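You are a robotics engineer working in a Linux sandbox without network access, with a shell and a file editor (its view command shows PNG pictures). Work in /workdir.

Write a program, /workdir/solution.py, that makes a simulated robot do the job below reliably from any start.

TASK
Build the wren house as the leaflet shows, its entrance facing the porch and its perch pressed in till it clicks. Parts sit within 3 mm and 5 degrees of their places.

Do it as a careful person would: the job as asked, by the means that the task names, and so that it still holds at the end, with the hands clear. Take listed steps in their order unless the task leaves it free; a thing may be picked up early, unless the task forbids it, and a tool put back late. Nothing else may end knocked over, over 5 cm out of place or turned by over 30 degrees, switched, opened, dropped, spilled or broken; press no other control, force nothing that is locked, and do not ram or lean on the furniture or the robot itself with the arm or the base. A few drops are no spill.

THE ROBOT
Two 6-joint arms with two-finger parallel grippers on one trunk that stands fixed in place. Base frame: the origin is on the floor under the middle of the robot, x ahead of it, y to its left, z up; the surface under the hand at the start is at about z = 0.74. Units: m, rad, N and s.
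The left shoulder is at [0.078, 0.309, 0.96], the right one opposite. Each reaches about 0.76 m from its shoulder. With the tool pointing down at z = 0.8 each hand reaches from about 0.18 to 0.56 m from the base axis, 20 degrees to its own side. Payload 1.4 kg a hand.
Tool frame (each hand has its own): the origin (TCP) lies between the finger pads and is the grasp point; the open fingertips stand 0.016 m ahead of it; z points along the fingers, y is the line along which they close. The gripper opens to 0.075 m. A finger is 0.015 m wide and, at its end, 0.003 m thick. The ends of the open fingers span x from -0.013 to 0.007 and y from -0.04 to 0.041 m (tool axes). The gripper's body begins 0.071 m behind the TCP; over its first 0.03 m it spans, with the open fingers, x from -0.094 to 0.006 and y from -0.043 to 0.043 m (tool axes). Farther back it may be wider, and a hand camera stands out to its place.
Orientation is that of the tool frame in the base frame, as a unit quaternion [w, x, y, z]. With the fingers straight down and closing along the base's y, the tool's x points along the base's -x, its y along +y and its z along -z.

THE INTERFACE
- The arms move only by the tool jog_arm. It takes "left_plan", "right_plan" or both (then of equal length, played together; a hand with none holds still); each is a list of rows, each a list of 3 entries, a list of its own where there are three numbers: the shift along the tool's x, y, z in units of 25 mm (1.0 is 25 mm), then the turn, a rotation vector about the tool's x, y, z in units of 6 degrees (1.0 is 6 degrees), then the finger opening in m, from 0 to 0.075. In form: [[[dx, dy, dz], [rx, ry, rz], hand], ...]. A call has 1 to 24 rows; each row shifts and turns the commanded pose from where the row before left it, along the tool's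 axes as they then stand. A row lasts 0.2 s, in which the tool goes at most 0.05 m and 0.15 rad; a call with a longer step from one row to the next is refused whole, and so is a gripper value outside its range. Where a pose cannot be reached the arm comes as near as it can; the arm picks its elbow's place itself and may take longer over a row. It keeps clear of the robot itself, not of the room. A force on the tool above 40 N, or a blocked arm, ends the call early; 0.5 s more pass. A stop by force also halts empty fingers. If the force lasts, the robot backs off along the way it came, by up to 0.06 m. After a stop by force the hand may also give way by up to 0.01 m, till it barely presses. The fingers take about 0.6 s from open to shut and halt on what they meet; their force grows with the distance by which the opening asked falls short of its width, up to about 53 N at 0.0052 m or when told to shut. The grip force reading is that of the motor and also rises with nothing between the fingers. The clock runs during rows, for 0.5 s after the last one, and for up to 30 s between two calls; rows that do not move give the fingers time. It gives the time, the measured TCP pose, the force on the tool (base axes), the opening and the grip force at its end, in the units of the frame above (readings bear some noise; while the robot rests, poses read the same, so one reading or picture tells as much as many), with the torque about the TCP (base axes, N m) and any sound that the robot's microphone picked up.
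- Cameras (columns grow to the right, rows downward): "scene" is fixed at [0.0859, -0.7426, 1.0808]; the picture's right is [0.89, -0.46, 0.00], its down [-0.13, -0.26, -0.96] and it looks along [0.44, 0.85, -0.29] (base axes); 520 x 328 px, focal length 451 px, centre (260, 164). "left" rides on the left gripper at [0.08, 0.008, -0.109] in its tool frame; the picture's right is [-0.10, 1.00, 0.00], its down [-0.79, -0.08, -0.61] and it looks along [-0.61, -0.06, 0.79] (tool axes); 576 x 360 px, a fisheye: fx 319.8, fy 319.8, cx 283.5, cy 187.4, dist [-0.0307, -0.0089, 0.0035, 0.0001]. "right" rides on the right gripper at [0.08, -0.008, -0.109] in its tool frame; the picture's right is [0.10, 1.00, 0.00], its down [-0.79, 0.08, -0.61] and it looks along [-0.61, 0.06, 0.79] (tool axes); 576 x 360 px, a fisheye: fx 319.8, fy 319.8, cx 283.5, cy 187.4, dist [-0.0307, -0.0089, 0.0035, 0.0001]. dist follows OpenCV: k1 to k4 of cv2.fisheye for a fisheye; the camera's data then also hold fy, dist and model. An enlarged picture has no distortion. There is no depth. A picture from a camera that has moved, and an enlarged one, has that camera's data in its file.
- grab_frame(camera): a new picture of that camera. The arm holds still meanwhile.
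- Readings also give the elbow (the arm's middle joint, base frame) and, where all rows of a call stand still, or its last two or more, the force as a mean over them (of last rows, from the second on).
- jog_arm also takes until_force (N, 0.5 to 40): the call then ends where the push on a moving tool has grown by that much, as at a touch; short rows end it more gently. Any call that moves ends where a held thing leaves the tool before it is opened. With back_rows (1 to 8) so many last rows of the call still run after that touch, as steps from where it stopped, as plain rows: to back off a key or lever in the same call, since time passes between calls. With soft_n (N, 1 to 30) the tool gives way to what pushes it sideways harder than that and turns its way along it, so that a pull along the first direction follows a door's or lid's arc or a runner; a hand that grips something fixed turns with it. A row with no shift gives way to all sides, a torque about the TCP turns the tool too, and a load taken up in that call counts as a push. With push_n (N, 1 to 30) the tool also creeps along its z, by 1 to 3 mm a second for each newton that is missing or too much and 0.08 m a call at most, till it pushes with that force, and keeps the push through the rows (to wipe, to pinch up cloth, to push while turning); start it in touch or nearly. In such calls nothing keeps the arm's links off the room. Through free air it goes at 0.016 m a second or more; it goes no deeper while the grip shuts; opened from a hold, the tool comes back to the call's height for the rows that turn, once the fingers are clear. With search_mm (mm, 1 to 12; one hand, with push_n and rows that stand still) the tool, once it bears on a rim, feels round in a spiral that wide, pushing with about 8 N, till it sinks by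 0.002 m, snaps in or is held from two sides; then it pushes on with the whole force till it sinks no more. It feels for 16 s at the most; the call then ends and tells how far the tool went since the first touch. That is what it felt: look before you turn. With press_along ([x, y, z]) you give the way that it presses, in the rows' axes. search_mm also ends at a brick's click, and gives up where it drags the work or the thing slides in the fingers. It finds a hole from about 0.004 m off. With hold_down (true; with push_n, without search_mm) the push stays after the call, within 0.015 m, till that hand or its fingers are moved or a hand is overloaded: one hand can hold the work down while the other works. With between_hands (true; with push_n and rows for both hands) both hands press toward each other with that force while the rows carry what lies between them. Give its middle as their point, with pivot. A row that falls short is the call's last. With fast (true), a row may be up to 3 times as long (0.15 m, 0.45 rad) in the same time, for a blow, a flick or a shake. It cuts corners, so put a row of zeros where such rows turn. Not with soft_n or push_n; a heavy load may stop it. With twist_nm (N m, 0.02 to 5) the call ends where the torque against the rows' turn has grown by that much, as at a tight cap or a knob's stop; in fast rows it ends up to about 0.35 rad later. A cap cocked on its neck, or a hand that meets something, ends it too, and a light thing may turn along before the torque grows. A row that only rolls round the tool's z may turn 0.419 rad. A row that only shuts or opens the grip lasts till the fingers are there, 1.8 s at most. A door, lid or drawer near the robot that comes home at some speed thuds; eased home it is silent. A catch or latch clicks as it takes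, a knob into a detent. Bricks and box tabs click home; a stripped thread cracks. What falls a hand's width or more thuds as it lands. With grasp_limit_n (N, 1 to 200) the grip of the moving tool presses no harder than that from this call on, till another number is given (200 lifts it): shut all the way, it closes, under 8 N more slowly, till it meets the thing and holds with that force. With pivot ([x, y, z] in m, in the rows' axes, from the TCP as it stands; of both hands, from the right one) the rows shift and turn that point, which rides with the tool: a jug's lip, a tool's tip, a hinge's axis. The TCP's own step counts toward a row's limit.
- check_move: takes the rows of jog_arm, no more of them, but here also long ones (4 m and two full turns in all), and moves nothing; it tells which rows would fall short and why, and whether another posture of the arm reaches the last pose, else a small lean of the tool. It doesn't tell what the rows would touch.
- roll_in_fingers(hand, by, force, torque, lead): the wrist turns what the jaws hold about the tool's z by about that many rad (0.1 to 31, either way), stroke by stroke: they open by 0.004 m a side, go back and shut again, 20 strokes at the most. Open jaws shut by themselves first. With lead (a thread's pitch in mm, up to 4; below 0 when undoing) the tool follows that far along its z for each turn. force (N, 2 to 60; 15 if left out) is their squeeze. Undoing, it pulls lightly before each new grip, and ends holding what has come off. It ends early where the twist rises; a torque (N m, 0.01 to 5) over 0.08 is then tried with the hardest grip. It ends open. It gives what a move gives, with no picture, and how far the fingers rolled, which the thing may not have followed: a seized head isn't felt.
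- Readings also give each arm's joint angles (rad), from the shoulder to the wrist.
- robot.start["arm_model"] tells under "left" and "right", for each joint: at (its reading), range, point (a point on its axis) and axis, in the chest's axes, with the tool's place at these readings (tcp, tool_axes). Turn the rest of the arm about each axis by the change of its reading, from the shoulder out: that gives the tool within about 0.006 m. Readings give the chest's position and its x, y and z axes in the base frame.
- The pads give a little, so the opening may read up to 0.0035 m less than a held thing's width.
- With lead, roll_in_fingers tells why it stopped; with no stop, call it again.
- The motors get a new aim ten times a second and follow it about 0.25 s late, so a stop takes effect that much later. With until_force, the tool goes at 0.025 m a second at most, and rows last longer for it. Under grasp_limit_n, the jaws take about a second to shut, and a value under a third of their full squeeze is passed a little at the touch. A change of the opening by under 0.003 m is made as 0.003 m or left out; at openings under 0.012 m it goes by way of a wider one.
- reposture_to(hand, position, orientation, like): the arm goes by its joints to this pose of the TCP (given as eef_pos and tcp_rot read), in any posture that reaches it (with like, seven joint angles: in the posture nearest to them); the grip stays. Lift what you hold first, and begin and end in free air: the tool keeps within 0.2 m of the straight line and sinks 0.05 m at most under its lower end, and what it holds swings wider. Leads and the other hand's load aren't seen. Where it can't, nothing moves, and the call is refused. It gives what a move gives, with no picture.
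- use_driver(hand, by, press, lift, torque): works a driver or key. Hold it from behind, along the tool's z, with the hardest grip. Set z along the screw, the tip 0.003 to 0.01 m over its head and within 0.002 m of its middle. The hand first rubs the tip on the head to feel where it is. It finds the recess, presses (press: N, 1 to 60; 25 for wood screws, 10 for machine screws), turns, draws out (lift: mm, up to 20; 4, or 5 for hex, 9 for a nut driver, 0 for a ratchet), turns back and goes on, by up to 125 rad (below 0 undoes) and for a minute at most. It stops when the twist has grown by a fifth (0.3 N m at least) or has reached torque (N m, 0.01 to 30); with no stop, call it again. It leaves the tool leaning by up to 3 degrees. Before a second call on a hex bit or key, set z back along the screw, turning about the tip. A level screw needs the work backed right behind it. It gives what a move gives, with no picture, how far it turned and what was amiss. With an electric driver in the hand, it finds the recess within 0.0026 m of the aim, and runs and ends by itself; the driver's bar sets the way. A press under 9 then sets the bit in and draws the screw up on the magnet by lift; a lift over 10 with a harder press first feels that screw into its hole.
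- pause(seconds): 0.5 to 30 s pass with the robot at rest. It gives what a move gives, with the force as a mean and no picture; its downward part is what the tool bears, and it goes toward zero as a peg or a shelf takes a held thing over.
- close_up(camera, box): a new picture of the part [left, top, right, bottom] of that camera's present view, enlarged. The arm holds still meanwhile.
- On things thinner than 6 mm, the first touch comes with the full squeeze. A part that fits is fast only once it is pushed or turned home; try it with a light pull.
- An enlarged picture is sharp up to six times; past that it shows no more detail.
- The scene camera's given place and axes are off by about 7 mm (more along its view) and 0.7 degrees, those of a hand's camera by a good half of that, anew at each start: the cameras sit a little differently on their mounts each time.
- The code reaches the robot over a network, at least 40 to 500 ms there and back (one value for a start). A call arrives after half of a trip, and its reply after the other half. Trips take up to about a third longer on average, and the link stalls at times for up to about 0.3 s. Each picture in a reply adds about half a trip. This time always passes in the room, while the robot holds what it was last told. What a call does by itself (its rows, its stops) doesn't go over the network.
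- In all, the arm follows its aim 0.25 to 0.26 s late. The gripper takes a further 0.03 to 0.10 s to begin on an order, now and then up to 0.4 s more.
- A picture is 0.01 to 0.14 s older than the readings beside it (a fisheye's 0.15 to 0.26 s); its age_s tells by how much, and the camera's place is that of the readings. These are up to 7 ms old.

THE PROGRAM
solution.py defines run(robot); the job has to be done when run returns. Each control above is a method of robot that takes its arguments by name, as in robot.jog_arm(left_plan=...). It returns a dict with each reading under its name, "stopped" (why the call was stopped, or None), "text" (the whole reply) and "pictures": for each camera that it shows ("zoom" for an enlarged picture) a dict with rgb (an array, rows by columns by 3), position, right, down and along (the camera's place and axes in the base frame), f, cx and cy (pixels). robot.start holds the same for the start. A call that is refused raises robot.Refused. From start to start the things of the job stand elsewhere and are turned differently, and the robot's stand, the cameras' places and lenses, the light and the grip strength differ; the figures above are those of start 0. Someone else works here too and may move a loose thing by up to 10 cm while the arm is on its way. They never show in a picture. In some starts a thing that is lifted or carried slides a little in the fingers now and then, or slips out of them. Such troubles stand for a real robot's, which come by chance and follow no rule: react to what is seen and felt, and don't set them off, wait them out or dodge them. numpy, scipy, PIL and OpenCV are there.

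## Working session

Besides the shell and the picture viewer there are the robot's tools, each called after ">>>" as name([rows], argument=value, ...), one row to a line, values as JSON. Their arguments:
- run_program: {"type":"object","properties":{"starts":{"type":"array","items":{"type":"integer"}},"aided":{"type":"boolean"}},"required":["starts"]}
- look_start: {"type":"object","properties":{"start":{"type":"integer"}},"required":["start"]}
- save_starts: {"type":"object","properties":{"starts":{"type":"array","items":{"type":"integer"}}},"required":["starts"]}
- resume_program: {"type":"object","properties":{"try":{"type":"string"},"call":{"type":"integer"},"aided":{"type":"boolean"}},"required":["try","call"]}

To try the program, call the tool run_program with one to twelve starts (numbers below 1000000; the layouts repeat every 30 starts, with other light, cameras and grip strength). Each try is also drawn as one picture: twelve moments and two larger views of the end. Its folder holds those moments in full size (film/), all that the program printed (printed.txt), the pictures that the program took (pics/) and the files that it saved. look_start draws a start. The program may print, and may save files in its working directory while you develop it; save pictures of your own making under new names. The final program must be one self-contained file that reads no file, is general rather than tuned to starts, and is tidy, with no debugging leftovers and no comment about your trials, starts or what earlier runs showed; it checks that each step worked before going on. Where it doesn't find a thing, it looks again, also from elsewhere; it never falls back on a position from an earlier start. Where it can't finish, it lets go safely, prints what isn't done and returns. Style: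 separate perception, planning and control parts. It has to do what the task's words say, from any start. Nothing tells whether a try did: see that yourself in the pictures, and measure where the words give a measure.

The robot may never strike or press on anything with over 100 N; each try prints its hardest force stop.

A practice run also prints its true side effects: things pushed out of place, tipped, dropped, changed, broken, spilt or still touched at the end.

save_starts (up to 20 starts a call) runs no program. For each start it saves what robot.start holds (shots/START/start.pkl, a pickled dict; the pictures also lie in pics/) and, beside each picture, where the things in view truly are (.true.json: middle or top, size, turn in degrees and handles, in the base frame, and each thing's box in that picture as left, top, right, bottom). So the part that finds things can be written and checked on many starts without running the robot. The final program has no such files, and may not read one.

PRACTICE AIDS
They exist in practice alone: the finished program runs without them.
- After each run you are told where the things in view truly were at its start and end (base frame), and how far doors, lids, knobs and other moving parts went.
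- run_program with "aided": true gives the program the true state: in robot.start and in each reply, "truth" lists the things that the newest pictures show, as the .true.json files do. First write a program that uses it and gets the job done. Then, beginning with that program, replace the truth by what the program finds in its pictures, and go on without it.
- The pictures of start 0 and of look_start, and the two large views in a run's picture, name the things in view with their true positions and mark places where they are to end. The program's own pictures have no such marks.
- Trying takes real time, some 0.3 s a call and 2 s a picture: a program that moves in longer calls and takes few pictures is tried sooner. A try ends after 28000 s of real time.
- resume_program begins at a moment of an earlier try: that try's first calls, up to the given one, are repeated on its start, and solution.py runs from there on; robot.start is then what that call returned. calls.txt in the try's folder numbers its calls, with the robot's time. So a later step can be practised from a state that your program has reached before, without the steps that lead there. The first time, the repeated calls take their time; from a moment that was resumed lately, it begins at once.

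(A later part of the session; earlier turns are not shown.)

```bash
cd /workdir/src; cat d_scene.py
```

```text
from c_vision import *
from e_reach import *

# ======================================================================================================================
# Perception: where the things and the hands truly are
# ======================================================================================================================


class Thing:
    """A thing of the job. local is its pose in the frame of what it is on: None, another thing, or a hand's name.

    A missing thing is no longer at that pose, or has not been found yet.
    """

    def __init__(self, shape, on=None, local=None):
        self.shape, self.on, self.local, self.missing, self.rows = shape, on, local, local is None, None

    @property
    def held(self):
        return self.on in HANDS


class Scene:
    """One Kalman filter for the errors of both arms' readings and for the poses of the things.

    An arm's error has five parts: joint offsets, sag under the arm's weight, a small wander that is forgotten as
    the arm moves on, a shift of its base, and a twist of its tool.
    """

    OFFSET, SAG, WANDER, BASE, TOOL = slice(0, 6), slice(6, 12), slice(12, 18), slice(18, 21), slice(21, 27)
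    USUAL_SAG = np.radians([0, 0.1, 0.15, 1.0, 1.0, 0])
    ARM_DOUBT = np.r_[np.radians([1.5, 1.5, 1.5, 2.5, 2.5, 2.5]), np.radians([0, 0.15, 0.2, 0.6, 0.6, 0]),
                      np.radians([0.06, 0.06, 0.08, 0.15, 0.15, 0.15]), np.array([2, 2, 4]) * MM,
                      np.array([1.5, 1.5, 1.5]) * MM, np.radians([0.4, 0.4, 0.4])]
    SIGHT_DOUBT = doubt(0.15, 0.08)
    SURPRISE = 40.0

    def __init__(self, arms, mounts):
        self.arms, self.mounts = arms, dict(mounts)
        self.house, self.rack, self.tray, self.leaflet = (Thing(shape) for shape in (FLOOR, RACK, TRAY, LEAFLET))
        self.parts = [Thing(shape, self.rack, slot) for shape, slot in RACK_SLOTS]
        self.parts += [Thing(shape) for shape in (PANEL, PANEL, BEAM, PERCH)]
        self.things = [self.house, self.rack, self.tray, self.leaflet] + self.parts
        self.things += [Thing(BLOCK, self.tray, BLOCK_SPOT), Thing(BORDER, self.tray, SAME)]
        size = len(self.ARM_DOUBT)
        self.arm_rows = {hand: np.arange(size) + k * size for k, hand in enumerate(HANDS)}
        for k, thing in enumerate(self.things):
            thing.rows = np.arange(6) + 2 * size + 6 * k
        self.covariance = np.diag(np.r_[self.ARM_DOUBT, self.ARM_DOUBT, np.ones(6 * len(self.things))] ** 2)
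        self.errors = {hand: np.zeros(size) for hand in HANDS}
        for errors in self.errors.values():
            errors[self.SAG] = self.USUAL_SAG
        self.q, self.gap = {}, {}

    # ---- the arms

    def bias(self, hand, q):
        e = self.errors[hand]
        return e[self.OFFSET] + e[self.WANDER] + e[self.SAG] * self.arms[hand].sag(q)

    def tool(self, hand, q=None):
        """The true pose of a tool when its joints read q."""
        q, e = self.q[hand] if q is None else q, self.errors[hand]
        return pose(None, e[self.BASE]) @ self.arms[hand].forward(q + self.bias(hand, q)) @ twist(e[self.TOOL])

    def posture(self, hand, tools):
        e = self.errors[hand]
        return self.arms[hand].inverse(pose(None, -e[self.BASE]) @ tools @ inv(twist(e[self.TOOL])))

    def angles(self, hand, tools):
        """The readings at which a tool truly has these poses."""
        true = self.posture(hand, tools)[0]
        return true - self.bias(hand, true - self.bias(hand, true))

    def margin(self, hand, tools):
        """About how many degrees these poses of a tool leave to the ends of its arm's joints."""
        arm, (true, bend) = self.arms[hand], self.posture(hand, tools)
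        read = true - self.bias(hand, Kinematics.WORKING)
        return np.degrees(np.min([arm.margin(read), arm.margin(true) + 0.03, bend], axis=0))

    def arm_moved(self, hand, q):
        if hand in self.q:
            kept = np.exp(-np.linalg.norm(q - self.q[hand]) / 0.4)
            rows = self.arm_rows[hand][self.WANDER]
            self.errors[hand][self.WANDER] *= kept
            self.covariance[rows] *= kept
            self.covariance[:, rows] *= kept
            self.covariance[rows, rows] += (1 - kept ** 2) * self.ARM_DOUBT[self.WANDER] ** 2
        self.q[hand] = q

    def _tool_slopes(self, hand):
        """How the twist of a tool changes with each of its arm's errors."""
        q, arm = self.q[hand], self.arms[hand]
        true = q + self.bias(hand, q)
        T = arm.forward(true)
        joints = np.array([twist_of(D) for D in inv(T) @ arm.forward(true + 1e-6 * np.eye(6))]).T / 1e-6
        return np.c_[joints, joints * arm.sag(q), joints, np.r_[T[:3, :3].T, np.zeros((3, 3))], np.eye(6)]

    def place_views(self, views):
        for view in views:
            view.tool = self.tool(view.hand, view.q)
            view.camera = view.tool @ self.mounts[view.hand]

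    def find_fingers(self, view):
        """Measures how a camera sits on its hand from a picture of the open fingers; tells whether that worked."""
        group, given = [(view.fingers, SAME)], inv(self.mounts[view.hand])
        view.camera, view.tool = SAME, None
        fit = Fit([view], group, align_by_colour(view, group, given, 5.5), doubt(8, 0.4), reach=24, prior=given)
        if fit.share > 0.75:
            self.mounts[view.hand] = inv(fit.pose)
        return fit.share > 0.75

    # ---- the things

    def where(self, thing):
        if thing.on is None or thing.local is None:
            return thing.local
        frame = self.tool(thing.on) if thing.held else self.where(thing.on)
        return None if frame is None else frame @ thing.local

    def load(self, hand):
        return next((thing for thing in self.things if thing.on == hand), None)

    def root(self, thing):
        return thing.on if isinstance(thing.on, Thing) else thing

    def group(self, thing):
        return [(thing.shape, SAME)] + [(other.shape, other.local) for other in self.things if other.on is thing]

    def bodies(self, *but):
        """(shape, pose) of all things whose place is known, but for these and what is on them."""
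        found = [(thing.shape, self.where(thing)) for thing in self.things
                 if not any(other is thing or other is thing.on for other in but if other is not None)]
        return [(shape, T) for shape, T in found if T is not None]

    def put(self, thing, on, T, covariance):
        """Gives a thing a new pose T in the base frame and forgets how it was tied to other estimates."""
        thing.on, thing.local, thing.missing = on, SAME, False
        thing.local = inv(self.where(thing)) @ T
        self.covariance[thing.rows] = 0
        self.covariance[:, thing.rows] = 0
        self.covariance[np.ix_(thing.rows, thing.rows)] = covariance

    def loosen(self, thing, covariance):
        self.covariance[np.ix_(thing.rows, thing.rows)] += covariance

    def attach(self, part, place):
        part.on, part.local = self.house, place

    def lose(self, thing):
        if thing.local is not None:
            self.put(thing, None, self.where(thing), doubt(50, 30))
        thing.missing = True

    def grasp(self, thing, hand):
        """The fingers have shut on a thing and drawn it to their middle."""
        local = inv(self.tool(hand)) @ self.where(thing)
        self.put(thing, hand, self.where(thing), carry_over(local) @ doubt(1, 1.5) @ carry_over(local).T)

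    def _sight_slopes(self, hand, thing):
        """How a thing's twist, as a hand's camera sees it, changes with each number in the filter."""
        H = np.zeros((6, len(self.covariance)))
        H[:, thing.rows] = np.eye(6)
        T = self.where(thing)
        for arm, sign in ((hand, -1), (thing.on, 1)):
            if arm in HANDS:
                H[:, self.arm_rows[arm]] += sign * carry_over(inv(self.tool(arm)) @ T) @ self._tool_slopes(arm)
        return H

    def sight_doubt(self, hand, thing):
        H = self._sight_slopes(hand, thing)
        return H @ self.covariance @ H.T + self.SIGHT_DOUBT

    def _weigh(self, hand, thing, fit):
        """The twist from a thing's expected pose to its likeliest one after a fit, and how surprising that is."""
        stiffness = np.linalg.inv(self.sight_doubt(hand, thing))
        seen = twist_of(inv(self.where(thing)) @ fit.pose)
        x = np.linalg.solve(stiffness + fit.information, fit.information @ seen + fit.pull)
        return x, x @ stiffness @ x + (x - seen) @ fit.information @ (x - seen) - 2 * fit.pull @ (x - seen)

    def _update(self, hand, thing, fit):
        H, stiffness = self._sight_slopes(hand, thing), np.linalg.inv(self.sight_doubt(hand, thing))
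        gain = self.covariance @ H.T @ stiffness
        change = gain @ self._weigh(hand, thing, fit)[0]
        self.covariance -= gain @ (np.linalg.inv(stiffness) - np.linalg.inv(stiffness + fit.information)) @ gain.T
        self.covariance = (self.covariance + self.covariance.T) / 2
        for arm in HANDS:
            self.errors[arm] += change[self.arm_rows[arm]]
        for other in self.things:
            if other.local is not None and self.root(other) is other:
                other.local = other.local @ twist(change[other.rows])

    def _accept(self, hand, thing, fit):
        """Takes a fit into the filter: as the thing where it was, else as lying elsewhere, else as at any angle."""
        if not thing.missing and self._weigh(hand, thing, fit)[1] < self.SURPRISE:
            return self._update(hand, thing, fit)
        T = None if thing.held else self.resting_pose(thing, fit.pose)
        if T is not None:
            self.put(thing, None, T, level_doubt(T, (30, 30, 0.3), (0.15, 0.15, 15)))
        if T is None or self._weigh(hand, thing, fit)[1] > self.SURPRISE:
            self.put(thing, thing.on, fit.pose, doubt(10, 6))
        self._update(hand, thing, fit)

    def support(self, point):
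        """The height in mm of what lies under a point: the house's floor, the tray or the bench."""
        for thing in (self.house, self.tray):
            if thing.local is not None and not thing.held:
                local = apply(inv(thing.local), point)
                if ((local > thing.shape.lo) & (local < thing.shape.hi))[:2].all():
                    return BENCH + RESTS[thing.shape][0][2, 3] / MM
        return BENCH

    def resting_pose(self, thing, T):
        """The pose near T in which a thing would lie squarely on what is under it, if there is one."""
        for rest in RESTS[thing.shape]:
            up = T[:3, :3] @ rest[2, :3]
            if up[2] > np.cos(np.radians(10)):
                height = self.support(apply(T, thing.shape.middle)) if thing in self.parts else BENCH
                return pose(rot(np.cross(up, [0, 0, 1])) @ T[:3, :3], np.r_[T[:2, 3], rest[2, 3] + height * MM])
        return None

    def _fit(self, views, thing, guess, covariance):
        lever = thing.shape.radius * np.sqrt(np.trace(covariance[3:, 3:]))
        pixels = np.sqrt(np.trace(covariance[:3, :3]) + lever ** 2) * views[0].f[0] / np.linalg.norm(
            apply(guess, thing.shape.middle) - views[0].camera[:3, 3])
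        return Fit(views, self.group(thing), guess, covariance, self.bodies(thing), reach=np.clip(2 * pixels, 7, 24))

    def _begin(self, views):
        self.arm_moved(views[0].hand, views[0].q)
        self.place_views(views)

    def sight(self, views, thing, least=0.6, twins=False):
        """Measures a thing near where it is expected, in views from one camera pose. Gives the fit, or None."""
        thing = self.root(thing)
        if thing.missing:
            return None
        self._begin(views)
        expected = self.where(thing)
        slack = doubt(1.5, 1) if thing.held else level_doubt(expected, (2, 2, 0.3), (0.2, 0.2, 1.5))
        covariance = self.sight_doubt(views[0].hand, thing) + slack
        guesses = [expected] + (twin_poses(thing.shape, expected) if twins else [])
        fit = max((self._fit(views, thing, guess, covariance) for guess in guesses), key=lambda f: f.merit)
        if fit.share < least or fit.count < 25:
            return None
        self._accept(views[0].hand, thing, fit)
        return fit

    def search(self, views, thing, rests):
        """Looks for a thing all over views from one camera pose, lying in one of these ways. Gives the fit, or None."""
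        self._begin(views)
        group = self.group(thing)
        anchor, S = group[-1] if thing is self.rack else group[0]
        alike = (anchor.main_colour, "orange") if anchor is PERCH else (anchor.main_colour,)
        known = [(shape, T) for shape, T in self.bodies(thing) if shape.main_colour in alike or shape is LEAFLET]
        step, guesses = anchor.radius / 10, []
        for rest in rests:
            rest = shift(z=BENCH if thing in (self.house, self.rack) else TRAY_TOP - 3) @ rest
            middle = apply(rest @ S, anchor.middle)
            spots = coloured_spots(views[0], anchor.main_colour, middle[2], step, known)
            if len(spots) > 12:
                rest = pose(None, -middle * [1, 1, 0]) @ rest
                headings = np.arange(0, 180 if thing.shape in (FLOOR, PANEL, BEAM) else 360, 12)
                guesses += guess_poses(views[:1], group, rest, spots, headings, step, 6 if anchor is PERCH else 3, known)
        if thing.shape is PERCH and self.tray.local is not None:
            guesses.append(self.tray.local @ BLOCK_SPOT @ RESTS[PERCH][1])
        fits = [self._fit(views, thing, T, level_doubt(T, (1.5 * step / MM, 1.5 * step / MM, 6), (2, 2, 8))) for T in guesses]
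        fit = max(fits, key=lambda f: f.merit, default=None)
        if fit is None or fit.share < 0.4:
            return None
        fit = max([fit] + [self._fit(views, thing, T, level_doubt(T, 6, (2, 2, 4))) for T in twin_poses(thing.shape, fit.pose)],
                  key=lambda f: f.merit)
        contour = sum((~Outline(view, group, fit.pose, whole=True).crease).sum() for view in views)
        if fit.share < 0.65 or fit.count < 0.45 * contour:
            return None
        self._accept(views[0].hand, thing, fit)
        return fit

    def search_wide(self, views, thing, xs, ys, headings, step):
        """Looks for the tray or the leaflet in views from several poses, none of which may show all of it."""
        self.place_views(views)
        spots = np.mgrid[xs[0]:xs[1]:step, ys[0]:ys[1]:step].reshape(2, -1).T
        guesses = guess_poses(views, [(thing.shape, SAME)], shift(z=BENCH) @ RESTS[thing.shape][0], spots,
                              range(*headings, 6), step, 3, self.bodies(thing))
        fits = [Fit(views, self.group(thing), G, level_doubt(G, (15, 15, 1), (0.3, 0.3, 5)), self.bodies(thing), reach=24)
                for T in guesses for G in [T] + twin_poses(thing.shape, T)]
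        fit = max(fits, key=lambda f: f.count, default=None)
        if fit is None or fit.share < 0.3 or fit.count < 30:
            return None
        self.put(thing, None, fit.pose, level_doubt(fit.pose, (3, 3, 0.5), (0.2, 0.2, 1)))
        return fit

    def take_stock(self, views):
        """Finds all the things in views from several poses: first those that show how the arms err."""
        present = dict(self.q)
        for things in ([self.house, self.rack], [self.tray] + self.parts[4:7], self.parts[7:]):
            if things[0] is self.tray:
                self.search_wide([view for view in views if view.hand == "right"], self.tray, (0.25, 0.6), (-0.45, 0.05), (0, 180), 0.014)
                self.search_wide(views, self.leaflet, (0.48, 0.85), (-0.3, 0.4), (-120, -59), 0.02)
            for view in views:
                for thing in things:
                    if not thing.missing:
                        self.sight([view], thing)
                    elif thing is not self.tray and view.hand == ("left" if thing is self.rack else "right"):
                        self.search([view], thing, RESTS[thing.shape][:1])
        for hand, q in present.items():
            self.arm_moved(hand, q)


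def level_doubt(T, mm, degrees):
    """doubt, with the figures given along the base's axes, for a thing at T."""
    turned = np.kron(np.eye(2), T[:3, :3].T)
    return turned @ doubt(mm, degrees) @ turned.T


def twin_poses(shape, T):
    """The poses in which a shape looks much, but not quite, as at T."""
    middle = pose(None, shape.middle)
    turns = {FLOOR: (90, 180, 270), PANEL: (180,), PERCH: (180,), TRAY: (180,)}.get(shape, ())
    return [T @ middle @ turn("z", a) @ inv(middle) for a in turns]
```

```bash
cd /workdir/src; cat e_reach.py
```

```text
from b_parts import *

# ======================================================================================================================
# Planning: what an arm can reach and what it would touch
# ======================================================================================================================


class Kinematics:
    """One arm (a yaw, three pitches, a swing and a roll) in closed form, for arrays of poses or of angles."""

    JOINTS = [0, 1, 3, 4, 5, 6]
    SQUARE = np.array([0, 0, np.pi / 2, np.pi / 2, np.pi / 2, 0])
    WORKING = np.array([0, 0.7, 1.3, 1.0, np.pi / 2, 0])

    def __init__(self, start, hand):
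        model = start["arm_model"][hand]
        at, points, axes = (np.array(model[key])[self.JOINTS] for key in ("at", "point", "axis"))
        self.lo, self.hi = np.array(model["range"])[self.JOINTS].T
        T = pose(None, start["chest position"])
        for i, change in enumerate(self.SQUARE - at):
            R = rot(unit(axes[i]) * change)
            T, points[i], axes[i] = T @ pose(R, points[i] - R @ points[i]), apply(T, points[i]), T[:3, :3] @ axes[i]
        self.sign = np.sign([axes[0, 2], 1, 1, 1, -axes[4, 0], -axes[5, 2]])
        self.base = np.array([points[0, 0], points[0, 1], points[1, 2]])
        self.offset = points[1, 0] - points[0, 0]
        self.upper = points[2, 2] - points[1, 2]
        self.fore = (points[3] - points[2]) * [1, 0, 1]
        self.drop = points[3, 2] - points[4, 2]
        self.tcp = DOWN[:3, :3] @ (apply(T, model["tcp"]) - [points[5, 0], points[5, 1], points[4, 2]]) * [1, 0, 1]

    def links(self, q):
        """The tool's pose; the places of the shoulder, the elbow and the two wrist joints; the links' axes."""
        a = (np.asarray(q) - self.SQUARE) * self.sign
        yaw = spin(2, a[..., 0])
        axes = [yaw @ spin(1, a[..., 1:k].sum(-1)) for k in (2, 3, 4)]
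        points = [self.base + self.offset * yaw[..., 0]]
        for R, link in zip(axes, ([0, 0, self.upper], self.fore, [0, 0, -self.drop])):
            points.append(points[-1] + R @ np.asarray(link, float))
        T = np.zeros(a.shape[:-1] + (4, 4))
        T[..., :3, :3] = axes[2] @ spin(0, -a[..., 4]) @ spin(2, -a[..., 5]) @ DOWN[:3, :3]
        T[..., :3, 3], T[..., 3, 3] = points[-1] + T[..., :3, :3] @ self.tcp, 1
        return T, points, axes

    def forward(self, q):
        return self.links(q)[0]

    def inverse(self, T):
        """The joint angles, and how far the elbow is from straight: below 0 where the pose is out of reach."""
        wrist = T[..., :3, 3] - T[..., :3, :3] @ self.tcp - self.base
        yaw = np.arctan2(wrist[..., 1], wrist[..., 0])
        R = spin(2, -yaw) @ T[..., :3, :3] @ DOWN[:3, :3]
        pitch = np.arctan2(R[..., 0, 2], R[..., 2, 2])
        swing = np.arcsin(np.clip(R[..., 1, 2], -1, 1))
        roll = -np.arctan2(R[..., 1, 0], R[..., 1, 1])
        r = np.hypot(wrist[..., 0], wrist[..., 1]) - self.offset + self.drop * np.sin(pitch)
        z = wrist[..., 2] + self.drop * np.cos(pitch)
        fore = np.linalg.norm(self.fore)
        bend = (r * r + z * z - self.upper ** 2 - fore ** 2) / (2 * self.upper * fore)
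        elbow = np.arccos(np.clip(bend, -1, 1))
        shoulder = np.arctan2(r, z) - np.arctan2(fore * np.sin(elbow), self.upper + fore * np.cos(elbow))
        elbow = elbow - np.arctan2(self.fore[0], self.fore[2])
        q = np.stack([yaw, shoulder, elbow, pitch - shoulder - elbow, swing, roll], -1) * self.sign + self.SQUARE
        return q, 2 * (1 - bend)

    def margin(self, q):
        return np.minimum(q - self.lo, self.hi - q).min(-1)

    def sag(self, q):
        """The torques (N m) of the arm's own weight on its joints, roughly."""
        T, points, axes = self.links(q)
        weights = [(9.8, 1, (points[0] + points[1]) / 2), (10.8, 2, (points[1] + 2 * points[2]) / 3),
                   (3.9, 3, points[3]), (6.9, 4, T[..., :3, 3] + T[..., :3, :3] @ [-0.04, 0, -0.1])]
        hinges = [axes[0][..., 1]] * 3 + [-axes[2][..., 0]]
        torques = np.zeros(np.shape(q))
        for joint, (hinge, point) in enumerate(zip(hinges, points), 1):
            for weight, last, centre in weights:
                if joint <= last:
                    lever = centre - point
                    torques[..., joint] += weight * (lever[..., 0] * hinge[..., 1] - lever[..., 1] * hinge[..., 0])
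        return torques * self.sign

    def spheres(self, q):
        """Centres and radii of spheres round the links from the shoulder to the wrist."""
        _, (shoulder, elbow, knuckle, wrist), (_, fore, drop) = self.links(q)
        centres = [shoulder + (elbow - shoulder) * s for s in (0, 0.25, 0.5, 0.75, 1)]
        centres += [knuckle - fore[..., 0] * s for s in (0.24, 0.18, 0.12, 0.06, 0)]
        centres += [wrist + drop[..., 0] * s for s in (0, 0.065)]
        return np.stack(centres, -2), np.array([50] * 6 + [42] * 4 + [40, 48]) * MM


def hand_spheres():
    """Spheres round the hand: centres with the fingers shut, radii with room to spare, and their finger's side."""
    rows = []
    for side in (-1, 1):
        for z in (16, 12, 6, -2, -12, -24, -36, -48, -61):
            back, thick = (np.interp(-z, -FINGER[:, 0], FINGER[:, k]) for k in (1, 2))
            spare = np.interp(-z, (-6, 60), (1.2, 4))
            for x in np.linspace(back, 6, 2 + int((6 - back) / (10 + 3 * spare))):
                rows += [(x, side * (spare - 1.2), z, spare, side), (x, side * thick, z, spare, side)]
    rows += [(x, y, -83, 17, 0) for x in (-86, -58, -30, -2) for y in (-38, 0, 38)]
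    rows += [(-44, 0, -125, 38, 0), (0, 0, -112, 12, 0), (25, 0, -112, 12, 0), (50, 0, -112, 13, 0), (82, 0, -112, 25, 0)]
    rows = np.array(rows, float)
    return rows[:, :3] * MM, rows[:, 3] * MM, rows[:, 4]


HAND_CENTRES, HAND_RADII, HAND_SIDES = hand_spheres()


def hand_centres(tools, gaps):
    opened = np.multiply.outer(np.broadcast_to(gaps, len(tools)) / 2, np.outer(HAND_SIDES, (0, 1, 0)))
    return apply(tools, HAND_CENTRES + opened)


def clearance(centres, radii, bodies, cap=0.02):
    """For each row of spheres, its least distance to the bodies, a list of (shape, pose), up to cap."""
    radii = np.broadcast_to(radii, centres.shape[1])
    least = np.full(len(centres), cap)
    lo, hi = (centres - radii[:, None]).min(1) - cap, (centres + radii[:, None]).max(1) + cap
    for shape, T in bodies:
        corners = apply(T, np.vstack(shape.corners))
        near = np.flatnonzero(((lo < corners.max(0)) & (hi > corners.min(0))).all(1))
        local = apply(inv(T), centres[near])
        outside = np.linalg.norm(local - np.clip(local, shape.lo, shape.hi), axis=2)
        row, column = np.nonzero(outside < radii + cap)
        if len(row):
            inside = np.min([(local[row, column] @ p[:, :3].T + p[:, 3]).max(1) for p in shape.solids], axis=0)
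            distance = np.where(outside[row, column] > 0, np.maximum(inside, outside[row, column]), inside)
            np.minimum.at(least, near[row], distance - radii[column])
    return least


class Grips:
    """The ways to take a part: the tool's poses in its frame, the widths held, the openings before, and costs."""

    def __init__(self, shape, rows):
        tools, widths, openings, costs = (np.array(column) for column in zip(*rows))
        if len(LIKE_TURNS[shape]) == 1:
            tools = np.concatenate([tools, [self.flipped(T) for T in tools]])
            widths, openings, costs = (np.tile(a, 2) for a in (widths, openings, costs))
        self.tools, self.widths, self.openings, self.costs = tools, widths * MM, openings * MM, costs
        if shape is not FLOOR:
            keep = clearance(hand_centres(tools, self.widths + 3 * MM), HAND_RADII, [(shape, SAME)]) > 0
            self.tools, self.widths, self.openings, self.costs = (
                a[keep] for a in (self.tools, self.widths, self.openings, self.costs))

    @staticmethod
    def flipped(T):
        """The same grip with the camera on the other side."""
        touch = apply(T, (0, 0, 0.011)) * [1, 1, 0]
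        return pose(None, touch) @ turn("z", 180) @ pose(None, -touch) @ T


def pinch(x, y, tip, heading, tilt):
    """The tool from above, its pads at x, y and its lowest point at the height tip; tilt raises the camera's side."""
    T = turn("z", heading) @ DOWN @ turn("y", tilt)
    ends = apply(T, np.array([(6, 0, 16), (-5, 0, 16), (-8.5, 0, 12)]) * MM)
    return pose(T[:3, :3], np.array([x, y, tip]) * MM - np.r_[apply(T, (0, 0, 0.011))[:2], ends[:, 2].min()])


def grip_table():
    def lean(tilt):
        return 0.3 * (tilt / 40) ** 2

    def board(spots):
        return [(pinch(x, 0, tip, 0, t), 10, 34, lean(t) + abs(x) / 60) for x, tip in spots for t in range(-60, 46, 15)]

    gable = board([(0, 99), (-24, 93), (24, 93), (-42, 72), (42, 72)])
    gable += [(pinch(0, 0, RIDGE + 1.6, 90, t), 6, 26, 1.2 + lean(t)) for t in (-35, -25, -15)]
    tilts = (-45, -35, -25, -12, 0, 12, 24, 34)
    panel = [(pinch(x, 0, 9.6, 0, t), 14, 34, lean(t) + abs(x) / 80) for x in (-22, -4, 8) for t in tilts]
    panel += [(pinch(-9, 0, 9.6, 90, t), 60, 75, 0.5 + lean(t)) for t in tilts[:-1]]
    beam = [(pinch(0, y, 9, 90, t), 46, 64, lean(t) + abs(y) / 80) for y in (-25, 0, 25) for t in tilts]
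    perch = [(pinch(-17, 0, -4.4, 180, t), 12, 26, lean(t - 35)) for t in (26, 32, 37, 45, 52)]
    perch += [(pinch(x, 0, -4.4, heading, t), 12, opening, extra + lean(t)) for heading in (0, 180) for t in (-40, -20, 0)
              for x, opening, extra in ((-17, 26, 0.3), (-7, 20, 0.8), (-29, 20, 0.8))]
    perch += [(pinch(-13.5, 0, -4.4, heading, t), 45, 56, 1 + lean(t)) for heading in (90, -90) for t in (-35, -20, 0)]
    floor = [(pinch(x, y, -12, heading, t), width, width + 7.5, lean(2 * t) + extra)
             for x, y, heading, width, extra in ((-65.25, 0, 90, 19.5, 0), (65.25, 0, 90, 19.5, 0),
                                                 (0, 62.75, 0, 14.5, 0), (0, -77.75, 0, 44.5, 0.1))
             for t in (-35, -20, 0)]
    table = {PLAIN: gable, ENTRANCE: gable, WALL: board([(0, 66), (-24, 66), (24, 66)]), PANEL: panel, BEAM: beam,
             PERCH: perch, FLOOR: floor}
    return {shape: Grips(shape, rows) for shape, rows in table.items()}


def finished_house(*but):
    """(shape, pose) of the floor and of all that goes on it but for these shapes, in the floor's frame."""
    return [(FLOOR, SAME)] + [(shape, place) for shape in PLACES if shape not in but for place in PLACES[shape]]


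def backing_poses():
    """Tool poses, in the floor's frame, with the shut fingers just behind the plain gable, opposite the perch."""
    tools = np.array([shift(0, 57, PERCH_HEIGHT) @ turn("z", swing) @ turn("x", 90 + slant) @ turn("z", roll) @ shift(z=-16)
                      for swing in (-50, -25, 0, 25, 50) for slant in (20, 32, 44, 56) for roll in range(0, 360, 30)])
    back = shift(y=5) @ tools
    ground = [(FURNITURE[1][0], shift(-500, 0, -BENCH - 18))]
    return tools[clearance(hand_centres(back, 0.0), HAND_RADII, finished_house() + ground) > 0]


GRIPS, BACKINGS = grip_table(), backing_poses()
```

```bash
cd /workdir/src; cat f_plan.py
```

```text
from d_scene import *

# ======================================================================================================================
# Planning: sites, grips and routes
# ======================================================================================================================

HOVER = 16.0
DETOUR = 4.0
LIFT = shift(z=22)
PARKING = {"left": shift(245, 410, 1005) @ DOWN, "right": shift(245, -410, 1005) @ DOWN}
HAND_MARKS = np.array([(0, 0, 16), (80, 0, -110), (-90, 45, -80), (-90, -45, -80)]) * MM


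class Setback(Exception):
    """A step cannot be planned, or did not work out."""


class Grip:
    """A hand, its tool's pose in the frame of the thing that it takes, the width held and the opening before."""

    def __init__(self, hand, shape, turned, index):
        grips = GRIPS[shape]
        self.hand, self.tool = hand, LIKE_TURNS[shape][turned] @ grips.tools[index]
        self.width, self.opening = grips.widths[index], grips.openings[index]


def travel(A, B):
    """How far the hand's farthest point moves between tool poses."""
    return np.linalg.norm(apply(A, HAND_MARKS) - apply(B, HAND_MARKS), axis=-1).max(-1)


def cheapest(costs):
    """The indices of the finite costs, the cheapest first."""
    order = np.argsort(costs, axis=None)[:np.isfinite(costs).sum()]
    return zip(*np.unravel_index(order, costs.shape))


def shortest_way(nodes, weights, free):
    """The shortest chain from nodes[0] to nodes[1] whose links are all free, or None. Links are tested as needed."""
    lengths, passed = np.linalg.norm((nodes[:, None] - nodes) * weights, axis=2) + 0.04, set()
    for _ in range(500):
        before, chain = dijkstra(lengths, indices=1, return_predecessors=True)[1], [0]
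        if before[0] < 0:
            break
        while chain[-1] != 1:
            chain.append(before[chain[-1]])
        for link in zip(chain, chain[1:]):
            if link not in passed and not free(*nodes[list(link)]):
                lengths[link] = lengths[link[::-1]] = np.inf
                break
            passed.add(link)
        else:
            return nodes[chain]
    return None


def flat_poses(rows, height):
    """Level poses at a height in mm, from rows of x, y and heading."""
    rows = np.atleast_2d(rows)
    T = np.tile(shift(z=height), (len(rows), 1, 1))
    T[:, :3, :3], T[:, :2, 3] = spin(2, rows[:, 2]), rows[:, :2]
    return T


def place_poses(shape, places):
    """In the floor's frame, each way for a part to sit in these places, and its pose when it hovers before them."""
    seats = np.array([place @ like for place in places for like in LIKE_TURNS[shape]])
    return seats, ASIDE.get(shape, SAME) @ seats @ drawn_out(shape, WAYS[shape][1] + HOVER)


def let_go(widths):
    """The opening that lets go of a thing of that width."""
    return np.minimum(widths + 14 * MM, 0.075)


class Planner:
    """Plans from what the scene holds. Costs grow near the joints' ends and are infinite for what cannot be done."""

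    ROUTE_ROOM = 0.016

    def __init__(self, scene):
        self.scene, self.random = scene, np.random.default_rng(0)

    # ---- reach and room

    def strain(self, hand, *stages):
        margin = np.min([self.scene.margin(hand, tools) for tools in stages], axis=0)
        return np.where(margin > 3, 4 / np.maximum(margin, 3), np.inf)

    def spheres(self, hand, tools, gaps):
        links, radii = self.scene.arms[hand].spheres(self.scene.posture(hand, tools)[0])
        return np.concatenate([links[:, 2:], hand_centres(tools, gaps)], axis=1), np.r_[radii[2:], HAND_RADII]

    def room(self, hand, tools, gaps, bodies, load=None, other=None):
        """The least distance of an arm and its load from the bodies, the furniture and the other arm's spheres."""
        bodies = bodies + FURNITURE
        centres, radii = self.spheres(hand, tools, gaps)
        least = clearance(centres, radii, bodies)
        if load is not None:
            carried = tools @ load.local
            skin = apply(carried, load.shape.skin)
            small = np.vstack([apply(T, shape.skin) for shape, T in bodies if shape not in (TRAY, LEAFLET)])
            least = np.min([least, clearance(skin, 0, bodies), clearance(apply(inv(carried), small), 0, [(load.shape, SAME)])], axis=0)
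            centres, radii = np.concatenate([centres, skin], axis=1), np.r_[radii, np.zeros(skin.shape[1])]
        if other is not None:
            points, sizes = other
            near = ((centres.min(1) < points.max(0) + 0.12) & (centres.max(1) > points.min(0) - 0.12)).all(1)
            for row in np.flatnonzero(near):
                least[row] = min(least[row], (cdist(centres[row], points) - radii[:, None] - sizes).min())
        return least

    def other_arm(self, hand, tool=None):
        """The spheres of the arm that is not this hand's, as it stands or with its tool at that pose."""
        other = OTHER[hand]
        centres, radii = self.spheres(other, (self.scene.tool(other) if tool is None else tool)[None], self.scene.gap[other])
        return centres[0], radii

    def rate(self, hand, tools, hovers, gaps, bodies, other=None):
        """The costs of working at these tool poses, coming from those, with the fingers so far open."""
        costs = self.strain(hand, tools, hovers)
        rows = np.isfinite(costs)
        gaps = np.broadcast_to(gaps, costs.shape)[rows]
        room = np.minimum(*(self.room(hand, T[rows], gaps, bodies, other=other) for T in (shift(z=1.5) @ tools, hovers)))
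        costs[rows] += np.where(room > 0, 1 - np.minimum(room / 0.006, 1), np.inf)
        return costs

    # ---- ways for an arm

    def route(self, hand, goal):
        """Joint readings between which an arm can go straight, from where it is to a pose of its tool."""
        scene, load = self.scene, self.scene.load(hand)
        if scene.margin(hand, goal) < 1:
            raise Setback("the pose is out of reach")
        bodies, other = scene.bodies(load), self.other_arm(hand)
        ends = np.array([scene.q[hand], scene.angles(hand, goal)])
        end_tools = scene.tool(hand, ends)
        end_room = self.room(hand, end_tools, scene.gap[hand], bodies, load, other)

        def clear(q):
            tools = scene.tool(hand, q)
            need = (end_room - 0.0015 + 0.12 * travel(tools[:, None], end_tools)).min(1)
            return self.room(hand, tools, scene.gap[hand], bodies, load, other) >= np.minimum(need, self.ROUTE_ROOM)

        def free(a, b):
            way = travel(*(scene.tool(hand, np.linspace(a, b, 9))[k] for k in (slice(8), slice(1, 9)))).sum()
            q = np.linspace(a, b, 3 + int(way / 0.01))
            return clear(q[::4]).all() and clear(q).all()

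        if free(*ends):
            return ends
        line = scene.tool(hand, np.linspace(*ends, 5))
        for spread in (0.04, 0.08, 0.14):
            scatter = self.random.normal(size=(400, 6)) * spread * [1, 1, 1, 3, 3, 5] + [0, 0, spread, 0, 0, 0]
            tools = [shift(z=z) @ T for z in (30, 60, 100, 150) for T in line]
            tools += [pose(rot(x[3:]) @ T[:3, :3], T[:3, 3] + x[:3]) for x, T in zip(scatter, self.random.choice(line, 400))]
            q = scene.angles(hand, np.array(tools)[scene.margin(hand, np.array(tools)) > 3])
            way = shortest_way(np.vstack([ends, q[clear(q)][:70]]), [0.4, 0.35, 0.3, 0.2, 0.2, 0.1], free)
            if way is not None:
                return way
        raise Setback("there is no free route")

    def way_out(self, hand, tool, gap, ways=None, load=None):
        """The end of the best short straight way from a tool pose in a tight spot into the open, and the room there."""
        bodies, lengths = self.scene.bodies(load), np.arange(0, 81, 4) * MM
        if ways is None:
            up, level = np.array([0, 0, 1.0]), np.cross(tool[:3, 1], (0, 0, 1))
            ways = [up, -tool[:3, 2], unit(up - tool[:3, 2]), unit(up + 2 * level), unit(up - 2 * level)]
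        options = []
        for k, way in enumerate(ways):
            tools = np.array([pose(None, np.multiply(way, length)) @ tool for length in lengths])
            room = self.room(hand, tools, gap, bodies, load)
            good = (self.scene.margin(hand, tools) > 2) & ((room > min(room[0] - 0.001, 0)) | (load is not None))
            if load is None:
                room = np.minimum(room, self.room(hand, tools, 0.0, bodies))
            count = 1 + np.logical_and.accumulate(good[1:]).sum()
            options += zip((room - 0.03 * lengths - 0.0007 * k)[:count], tools, room)
        return max(options, key=lambda option: option[0])[1:]

    def viewpoints(self, hand, point, distance):
        """Tool poses at which a hand's camera has a point before it, the handiest first."""
        scene = self.scene
        eye = scene.mounts[hand]
        aim = pose(None, -apply(eye, distance * unit((0, -0.2, 1))))
        tools = np.array([pose(None, point) @ turn("z", heading) @ DOWN @ turn("y", tilt) @ aim
                          for heading in range(0, 360, 20) for tilt in (-40, -25, -10, 5, 20)])
        load = scene.load(hand)
        bodies = scene.bodies(load)
        costs = self.strain(hand, tools) + 3 * travel(tools, scene.tool(hand))
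        costs[self.room(hand, tools, scene.gap[hand], bodies, load) < self.ROUTE_ROOM] = np.inf
        chosen = []
        for k, in cheapest(costs):
            if all(travel(tools[k], T) > 0.12 for T in chosen):
                chosen.append(tools[k])
        return chosen

    # ---- taking and placing

    def free_places(self, shape):
        taken = [part.local[:3, 3] for part in self.scene.parts if part.on is self.scene.house and part.shape is shape]
        return [place for place in PLACES[shape] if not any(np.allclose(place[:3, 3], spot) for spot in taken)]

    def picking(self, hand, shape, T, bodies):
        """For each like turn and grip, the cost of taking a part that lies at T."""
        grips = GRIPS[shape]
        tools = T @ LIKE_TURNS[shape][:, None] @ grips.tools
        return self.rate(hand, tools, LIFT @ tools, grips.openings, bodies) + grips.costs

    def placing(self, hand, part, places, tools, widths):
        """For each seat in these places and each of these grips, the cost of putting a part in."""
        house, (seats, hovers) = self.scene.where(self.scene.house), place_poses(part.shape, places)
        return self.rate(hand, house @ seats[:, None] @ tools, house @ hovers[:, None] @ tools, let_go(widths),
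                         self.scene.bodies(part))

    def place_costs(self, part, place):
        """For each hand and grip, the cost of putting a part into a place."""
        grips = GRIPS[part.shape]
        return np.array([self.placing(hand, part, [place], grips.tools, grips.widths).min(0) for hand in HANDS])

    def seat(self, part, place):
        """The best seat in a place for a part as it is held, in the floor's frame, or None."""
        costs = self.placing(part.on, part, [place], inv(part.local)[None], self.scene.gap[part.on])
        return place_poses(part.shape, [place])[0][np.argmin(costs)] if np.isfinite(costs).any() else None

    def errand(self, shape):
        """The loose part of that shape to take next, its place, and a grip: one that can put it in, if there is
        one, else one that can lay it down for such a grip."""
        scene, grips, places = self.scene, GRIPS[shape], self.free_places(shape)
        loose = [part for part in scene.parts if part.shape is shape and part.on is not scene.house and not part.missing]
        takes = [np.array([self.picking(hand, shape, scene.where(part), scene.bodies(part)) for hand in HANDS]) for part in loose]
        puts = [self.place_costs(loose[0], place) for place in places]
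        table = np.array([[min((take + put[:, None]).min(), take.min() + put.min() + DETOUR, 99) for put in puts] for take in takes])
        order = min(permutations(range(len(places)), len(loose)), key=lambda order: table[range(len(loose)), order].sum())
        k = np.argmin(table[range(len(loose)), order])
        part, place, take, put = loose[k], places[order[k]], takes[k], puts[order[k]]
        for direct, costs in ((True, take + put[:, None]), (False, take)):
            for arm, turned, index in list(cheapest(costs))[:25]:
                grip = Grip(HANDS[arm], shape, turned, index)
                if (self.way_out(grip.hand, scene.where(part) @ grip.tool, grip.opening)[1] > 0.005
                        and (direct or self.stopover(part, put, grip.hand, grips.tools[index], grip.width) is not None)):
                    return part, place, grip
        raise Setback(f"no grip on the {shape.name} leads to its place")

    def open_spots(self, shape, rest, margin, bodies, step, degrees):
        """Poses in which a shape would lie, as rest does, on the bench or the tray with a margin all round."""
        scene = self.scene
        corners = np.vstack([apply(scene.where(thing), np.vstack(thing.shape.corners)) for thing in (scene.rack, scene.tray)])
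        lo, hi = corners.min(0), corners.max(0)
        grid = np.mgrid[lo[0]:hi[0]:step, lo[1]:hi[1]:step, 0:6.28:np.radians(degrees)].reshape(3, -1).T
        spots = flat_poses(grid, 0) @ rest
        spots[:, 2, 3] += [(BENCH if shape is FLOOR else scene.support(p)) * MM for p in spots[:, :3, 3]]
        edges = ConvexHull(corners[:, :2]).equations
        skin = apply(spots, shape.skin[::2])
        inside = (skin[..., :2] @ edges[:, :2].T + edges[:, 2]).max((1, 2)) < (0.03 if shape is FLOOR else -margin)
        spots, skin = spots[inside], skin[inside]
        if shape is not FLOOR:
            rim = clearance(skin, 0, [body for body in bodies if body[0] is BORDER], margin) >= margin / 2
            spots, skin, bodies = spots[rim], skin[rim], [body for body in bodies if body[0] not in (TRAY, BORDER)]
        return spots[clearance(skin, 0, bodies, margin) >= margin]

    def stopover(self, part, put, hand, tool, width):
        """Where a part that a hand holds so is best laid down to be taken anew, given its place_costs; or None."""
        shape, grips, bodies = part.shape, GRIPS[part.shape], self.scene.bodies(part)
        rest, likes = RESTS[shape][1 if shape in (PLAIN, ENTRANCE, WALL) else 0], LIKE_TURNS[shape]
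        spots = self.open_spots(shape, rest, 0.025, bodies, 0.035, 30)

        def strains(arm, tools, gaps):
            tools = likes[:, None] @ tools
            low = (hand_centres((rest @ tools).reshape(-1, 4, 4), np.tile(gaps, len(likes)))[..., 2] - HAND_RADII).min(1)
            above = low.reshape(tools.shape[:2]) > -0.001
            costs = np.full((len(spots),) + above.shape, np.inf)
            costs[:, above] = self.strain(arm, spots[:, None] @ tools[above], LIFT @ spots[:, None] @ tools[above])
            return costs

        put = dict(zip(HANDS, put))
        onward = np.min([(strains(arm, grips.tools, grips.openings) + grips.costs + put[arm]).min((1, 2)) for arm in HANDS], axis=0)
        onward += 2 * np.linalg.norm(spots[:, :3, 3] - self.scene.where(part)[:3, 3], axis=1)
        for k, turned in list(cheapest(strains(hand, tool[None], [let_go(width)])[..., 0] + onward[:, None]))[:30]:
            T = spots[k] @ likes[turned]
            if (np.isfinite(self.rate(hand, (T @ tool)[None], (LIFT @ T @ tool)[None], let_go(width), bodies)).all()
                    and any(np.isfinite(self.picking(arm, shape, spots[k], bodies) + put[arm]).any() for arm in HANDS)):
                return T
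        return None

    def backing_costs(self, hand, house, bodies, other=None):
        tools, hovers = (house @ shift(y=back) @ BACKINGS for back in (5, 25))
        return self.rate(OTHER[hand], tools, hovers, 0.0, bodies, other) + 1 + BACKINGS[:, 1, 2]

    def backing(self, hand, tool):
        """In the floor's frame, the best pose for the other hand to back the house while this one is at tool."""
        costs = self.backing_costs(hand, self.scene.where(self.scene.house), self.scene.bodies(), self.other_arm(OTHER[hand], tool))
        if not np.isfinite(costs).any():
            raise Setback("the other hand cannot back the house")
        return BACKINGS[np.argmin(costs)]

    # ---- the house's site

    def site_costs(self, sites):
        """For each pose of the floor, the cost of all the steps that are left."""
        scene, total = self.scene, np.zeros(len(sites))
        fixed = [(LEAFLET, scene.where(scene.leaflet))] * (scene.leaflet.local is not None) + FURNITURE[:1]

        def strains(hand, tools, hovers):
            costs = self.strain(hand, sites[:, None] @ tools, sites[:, None] @ hovers)
            rows = np.isfinite(costs)
            marks = apply((sites[:, None] @ tools)[rows], np.array([(82, 0, -112), (-44, 0, -166), (-75, 0, -83)]) * MM)
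            costs[rows] += np.where(clearance(marks, np.array([28, 50, 48]) * MM, fixed) > 0, 0, np.inf)
            return costs

        for shape in PLACES:
            grips, later = GRIPS[shape], LEAFLET_ORDER[LEAFLET_ORDER.index(shape):]
            loose = [part for part in scene.parts if part.shape is shape and part.on is not scene.house]
            gone = [part for part in scene.parts if part.shape not in later]
            takes = {hand: [np.zeros(len(grips.costs)) if part.missing else
                            self.picking(hand, shape, scene.where(part), scene.bodies(part, scene.house, *gone)).min(0)
                            for part in loose] for hand in HANDS}
            table = []
            for place in self.free_places(shape):
                tools, hovers = ((T[:, None] @ grips.tools).reshape(-1, 4, 4) for T in place_poses(shape, [place]))
                index = np.arange(len(tools)) % len(grips.tools)
                built = [body for body in finished_house(*later[later.count(shape):]) if body[1] is not place]
                keep = clearance(hand_centres(tools, let_go(grips.widths[index])), HAND_RADII, built) > 0
                keep &= (hand_centres(tools, 0.0)[..., 2] - HAND_RADII).min(1) > -0.018
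                row = []
                for hand in HANDS:
                    put = strains(hand, tools[keep], hovers[keep])
                    if shape is PERCH:
                        rows = np.isfinite(put).any(1)
                        put[rows] += self.backing_costs(hand, sites[rows, None], scene.bodies(scene.house, *gone)).min(1, keepdims=True)
                    detour = np.inf if shape in (PLAIN, ENTRANCE, WALL) else DETOUR + grips.costs
                    row.append([(put + np.minimum(take, detour)[index[keep]]).min(1) for take in takes[hand]])
                table.append(np.min(row, axis=0))
            if table:
                total += np.min([sum(costs[k] for costs, k in zip(table, order)) for order in permutations(range(len(loose)))], axis=0)
        return total

    def sites(self):
        """Poses for the floor from which the house can be built, the best first; None stands for staying put."""
        scene = self.scene
        now, bodies = scene.where(scene.house), scene.bodies(scene.house)
        sites = self.open_spots(FLOOR, RESTS[FLOOR][0], 0.018, bodies, 0.025, 15)
        sites = sites[clearance(apply(sites, (0, 0, 0.1))[:, :1], 0.12, FURNITURE[:1]) > 0]
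        moves = [0.6 + apart(now, site)[0] / 400 + apart(now, site)[1] / 300 for site in sites]
        costs = self.site_costs(np.concatenate([now[None], sites])) + np.r_[0, moves]
        return [sites[k - 1] if k else None for k, in cheapest(costs)]

    def slide(self, site):
        """A grip on the floor, and poses along which it slides the floor toward a site: all the way, if one can."""
        scene = self.scene
        now, bodies, grips = scene.where(scene.house), scene.bodies(scene.house), GRIPS[FLOOR]
        start, change = np.r_[now[:2, 3], np.arctan2(now[1, 0], now[0, 0])], rotvec(inv(now) @ site)[2]
        ends = np.array([start, np.r_[site[:2, 3], start[2] + change]])

        def room(rows):
            return clearance(apply(flat_poses(rows, BENCH + 18), FLOOR.skin), 0, bodies)

        def steps(a, b):
            return np.linspace(a, b, 2 + int(np.linalg.norm((b - a) * [1, 1, 0.12]) / 0.008))

        def free(a, b):
            rows = steps(a, b)
            return (room(rows) >= np.minimum(0.01, room(start) - 0.001 + 0.1 * np.linalg.norm((rows - start) * [1, 1, 0.1], axis=1))).all()

        rows = start + self.random.random((300, 1)) * (ends[1] - start) + self.random.normal(size=(300, 3)) * [0.03, 0.04, 0.3]
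        way = shortest_way(np.vstack([ends, rows[room(rows) > 0.012][:60]]), [1, 1, 0.1], free)
        if way is None:
            raise Setback("there is no free way for the floor")
        path = flat_poses(np.vstack([steps(a, b)[1:] for a, b in zip(way, way[1:])]), BENCH + 18)
        options = []
        for hand in HANDS:
            standing = [body for body in scene.bodies() if body[0] is not FLOOR]
            take = self.picking(hand, FLOOR, now, standing)[0]
            tools = path[:, None] @ grips.tools
            along = np.maximum.accumulate(self.rate(hand, tools, LIFT @ tools, grips.openings, bodies))
            for index in np.flatnonzero(np.isfinite(take + along[0])):
                count = np.isfinite(along[:, index]).sum()
                options.append((-count, take[index] + along[count - 1, index], hand, index))
        if not options:
            raise Setback("no hand can take the floor")
        count, _, hand, index = min(options)
        return Grip(hand, FLOOR, 0, index), path[:-count]
```

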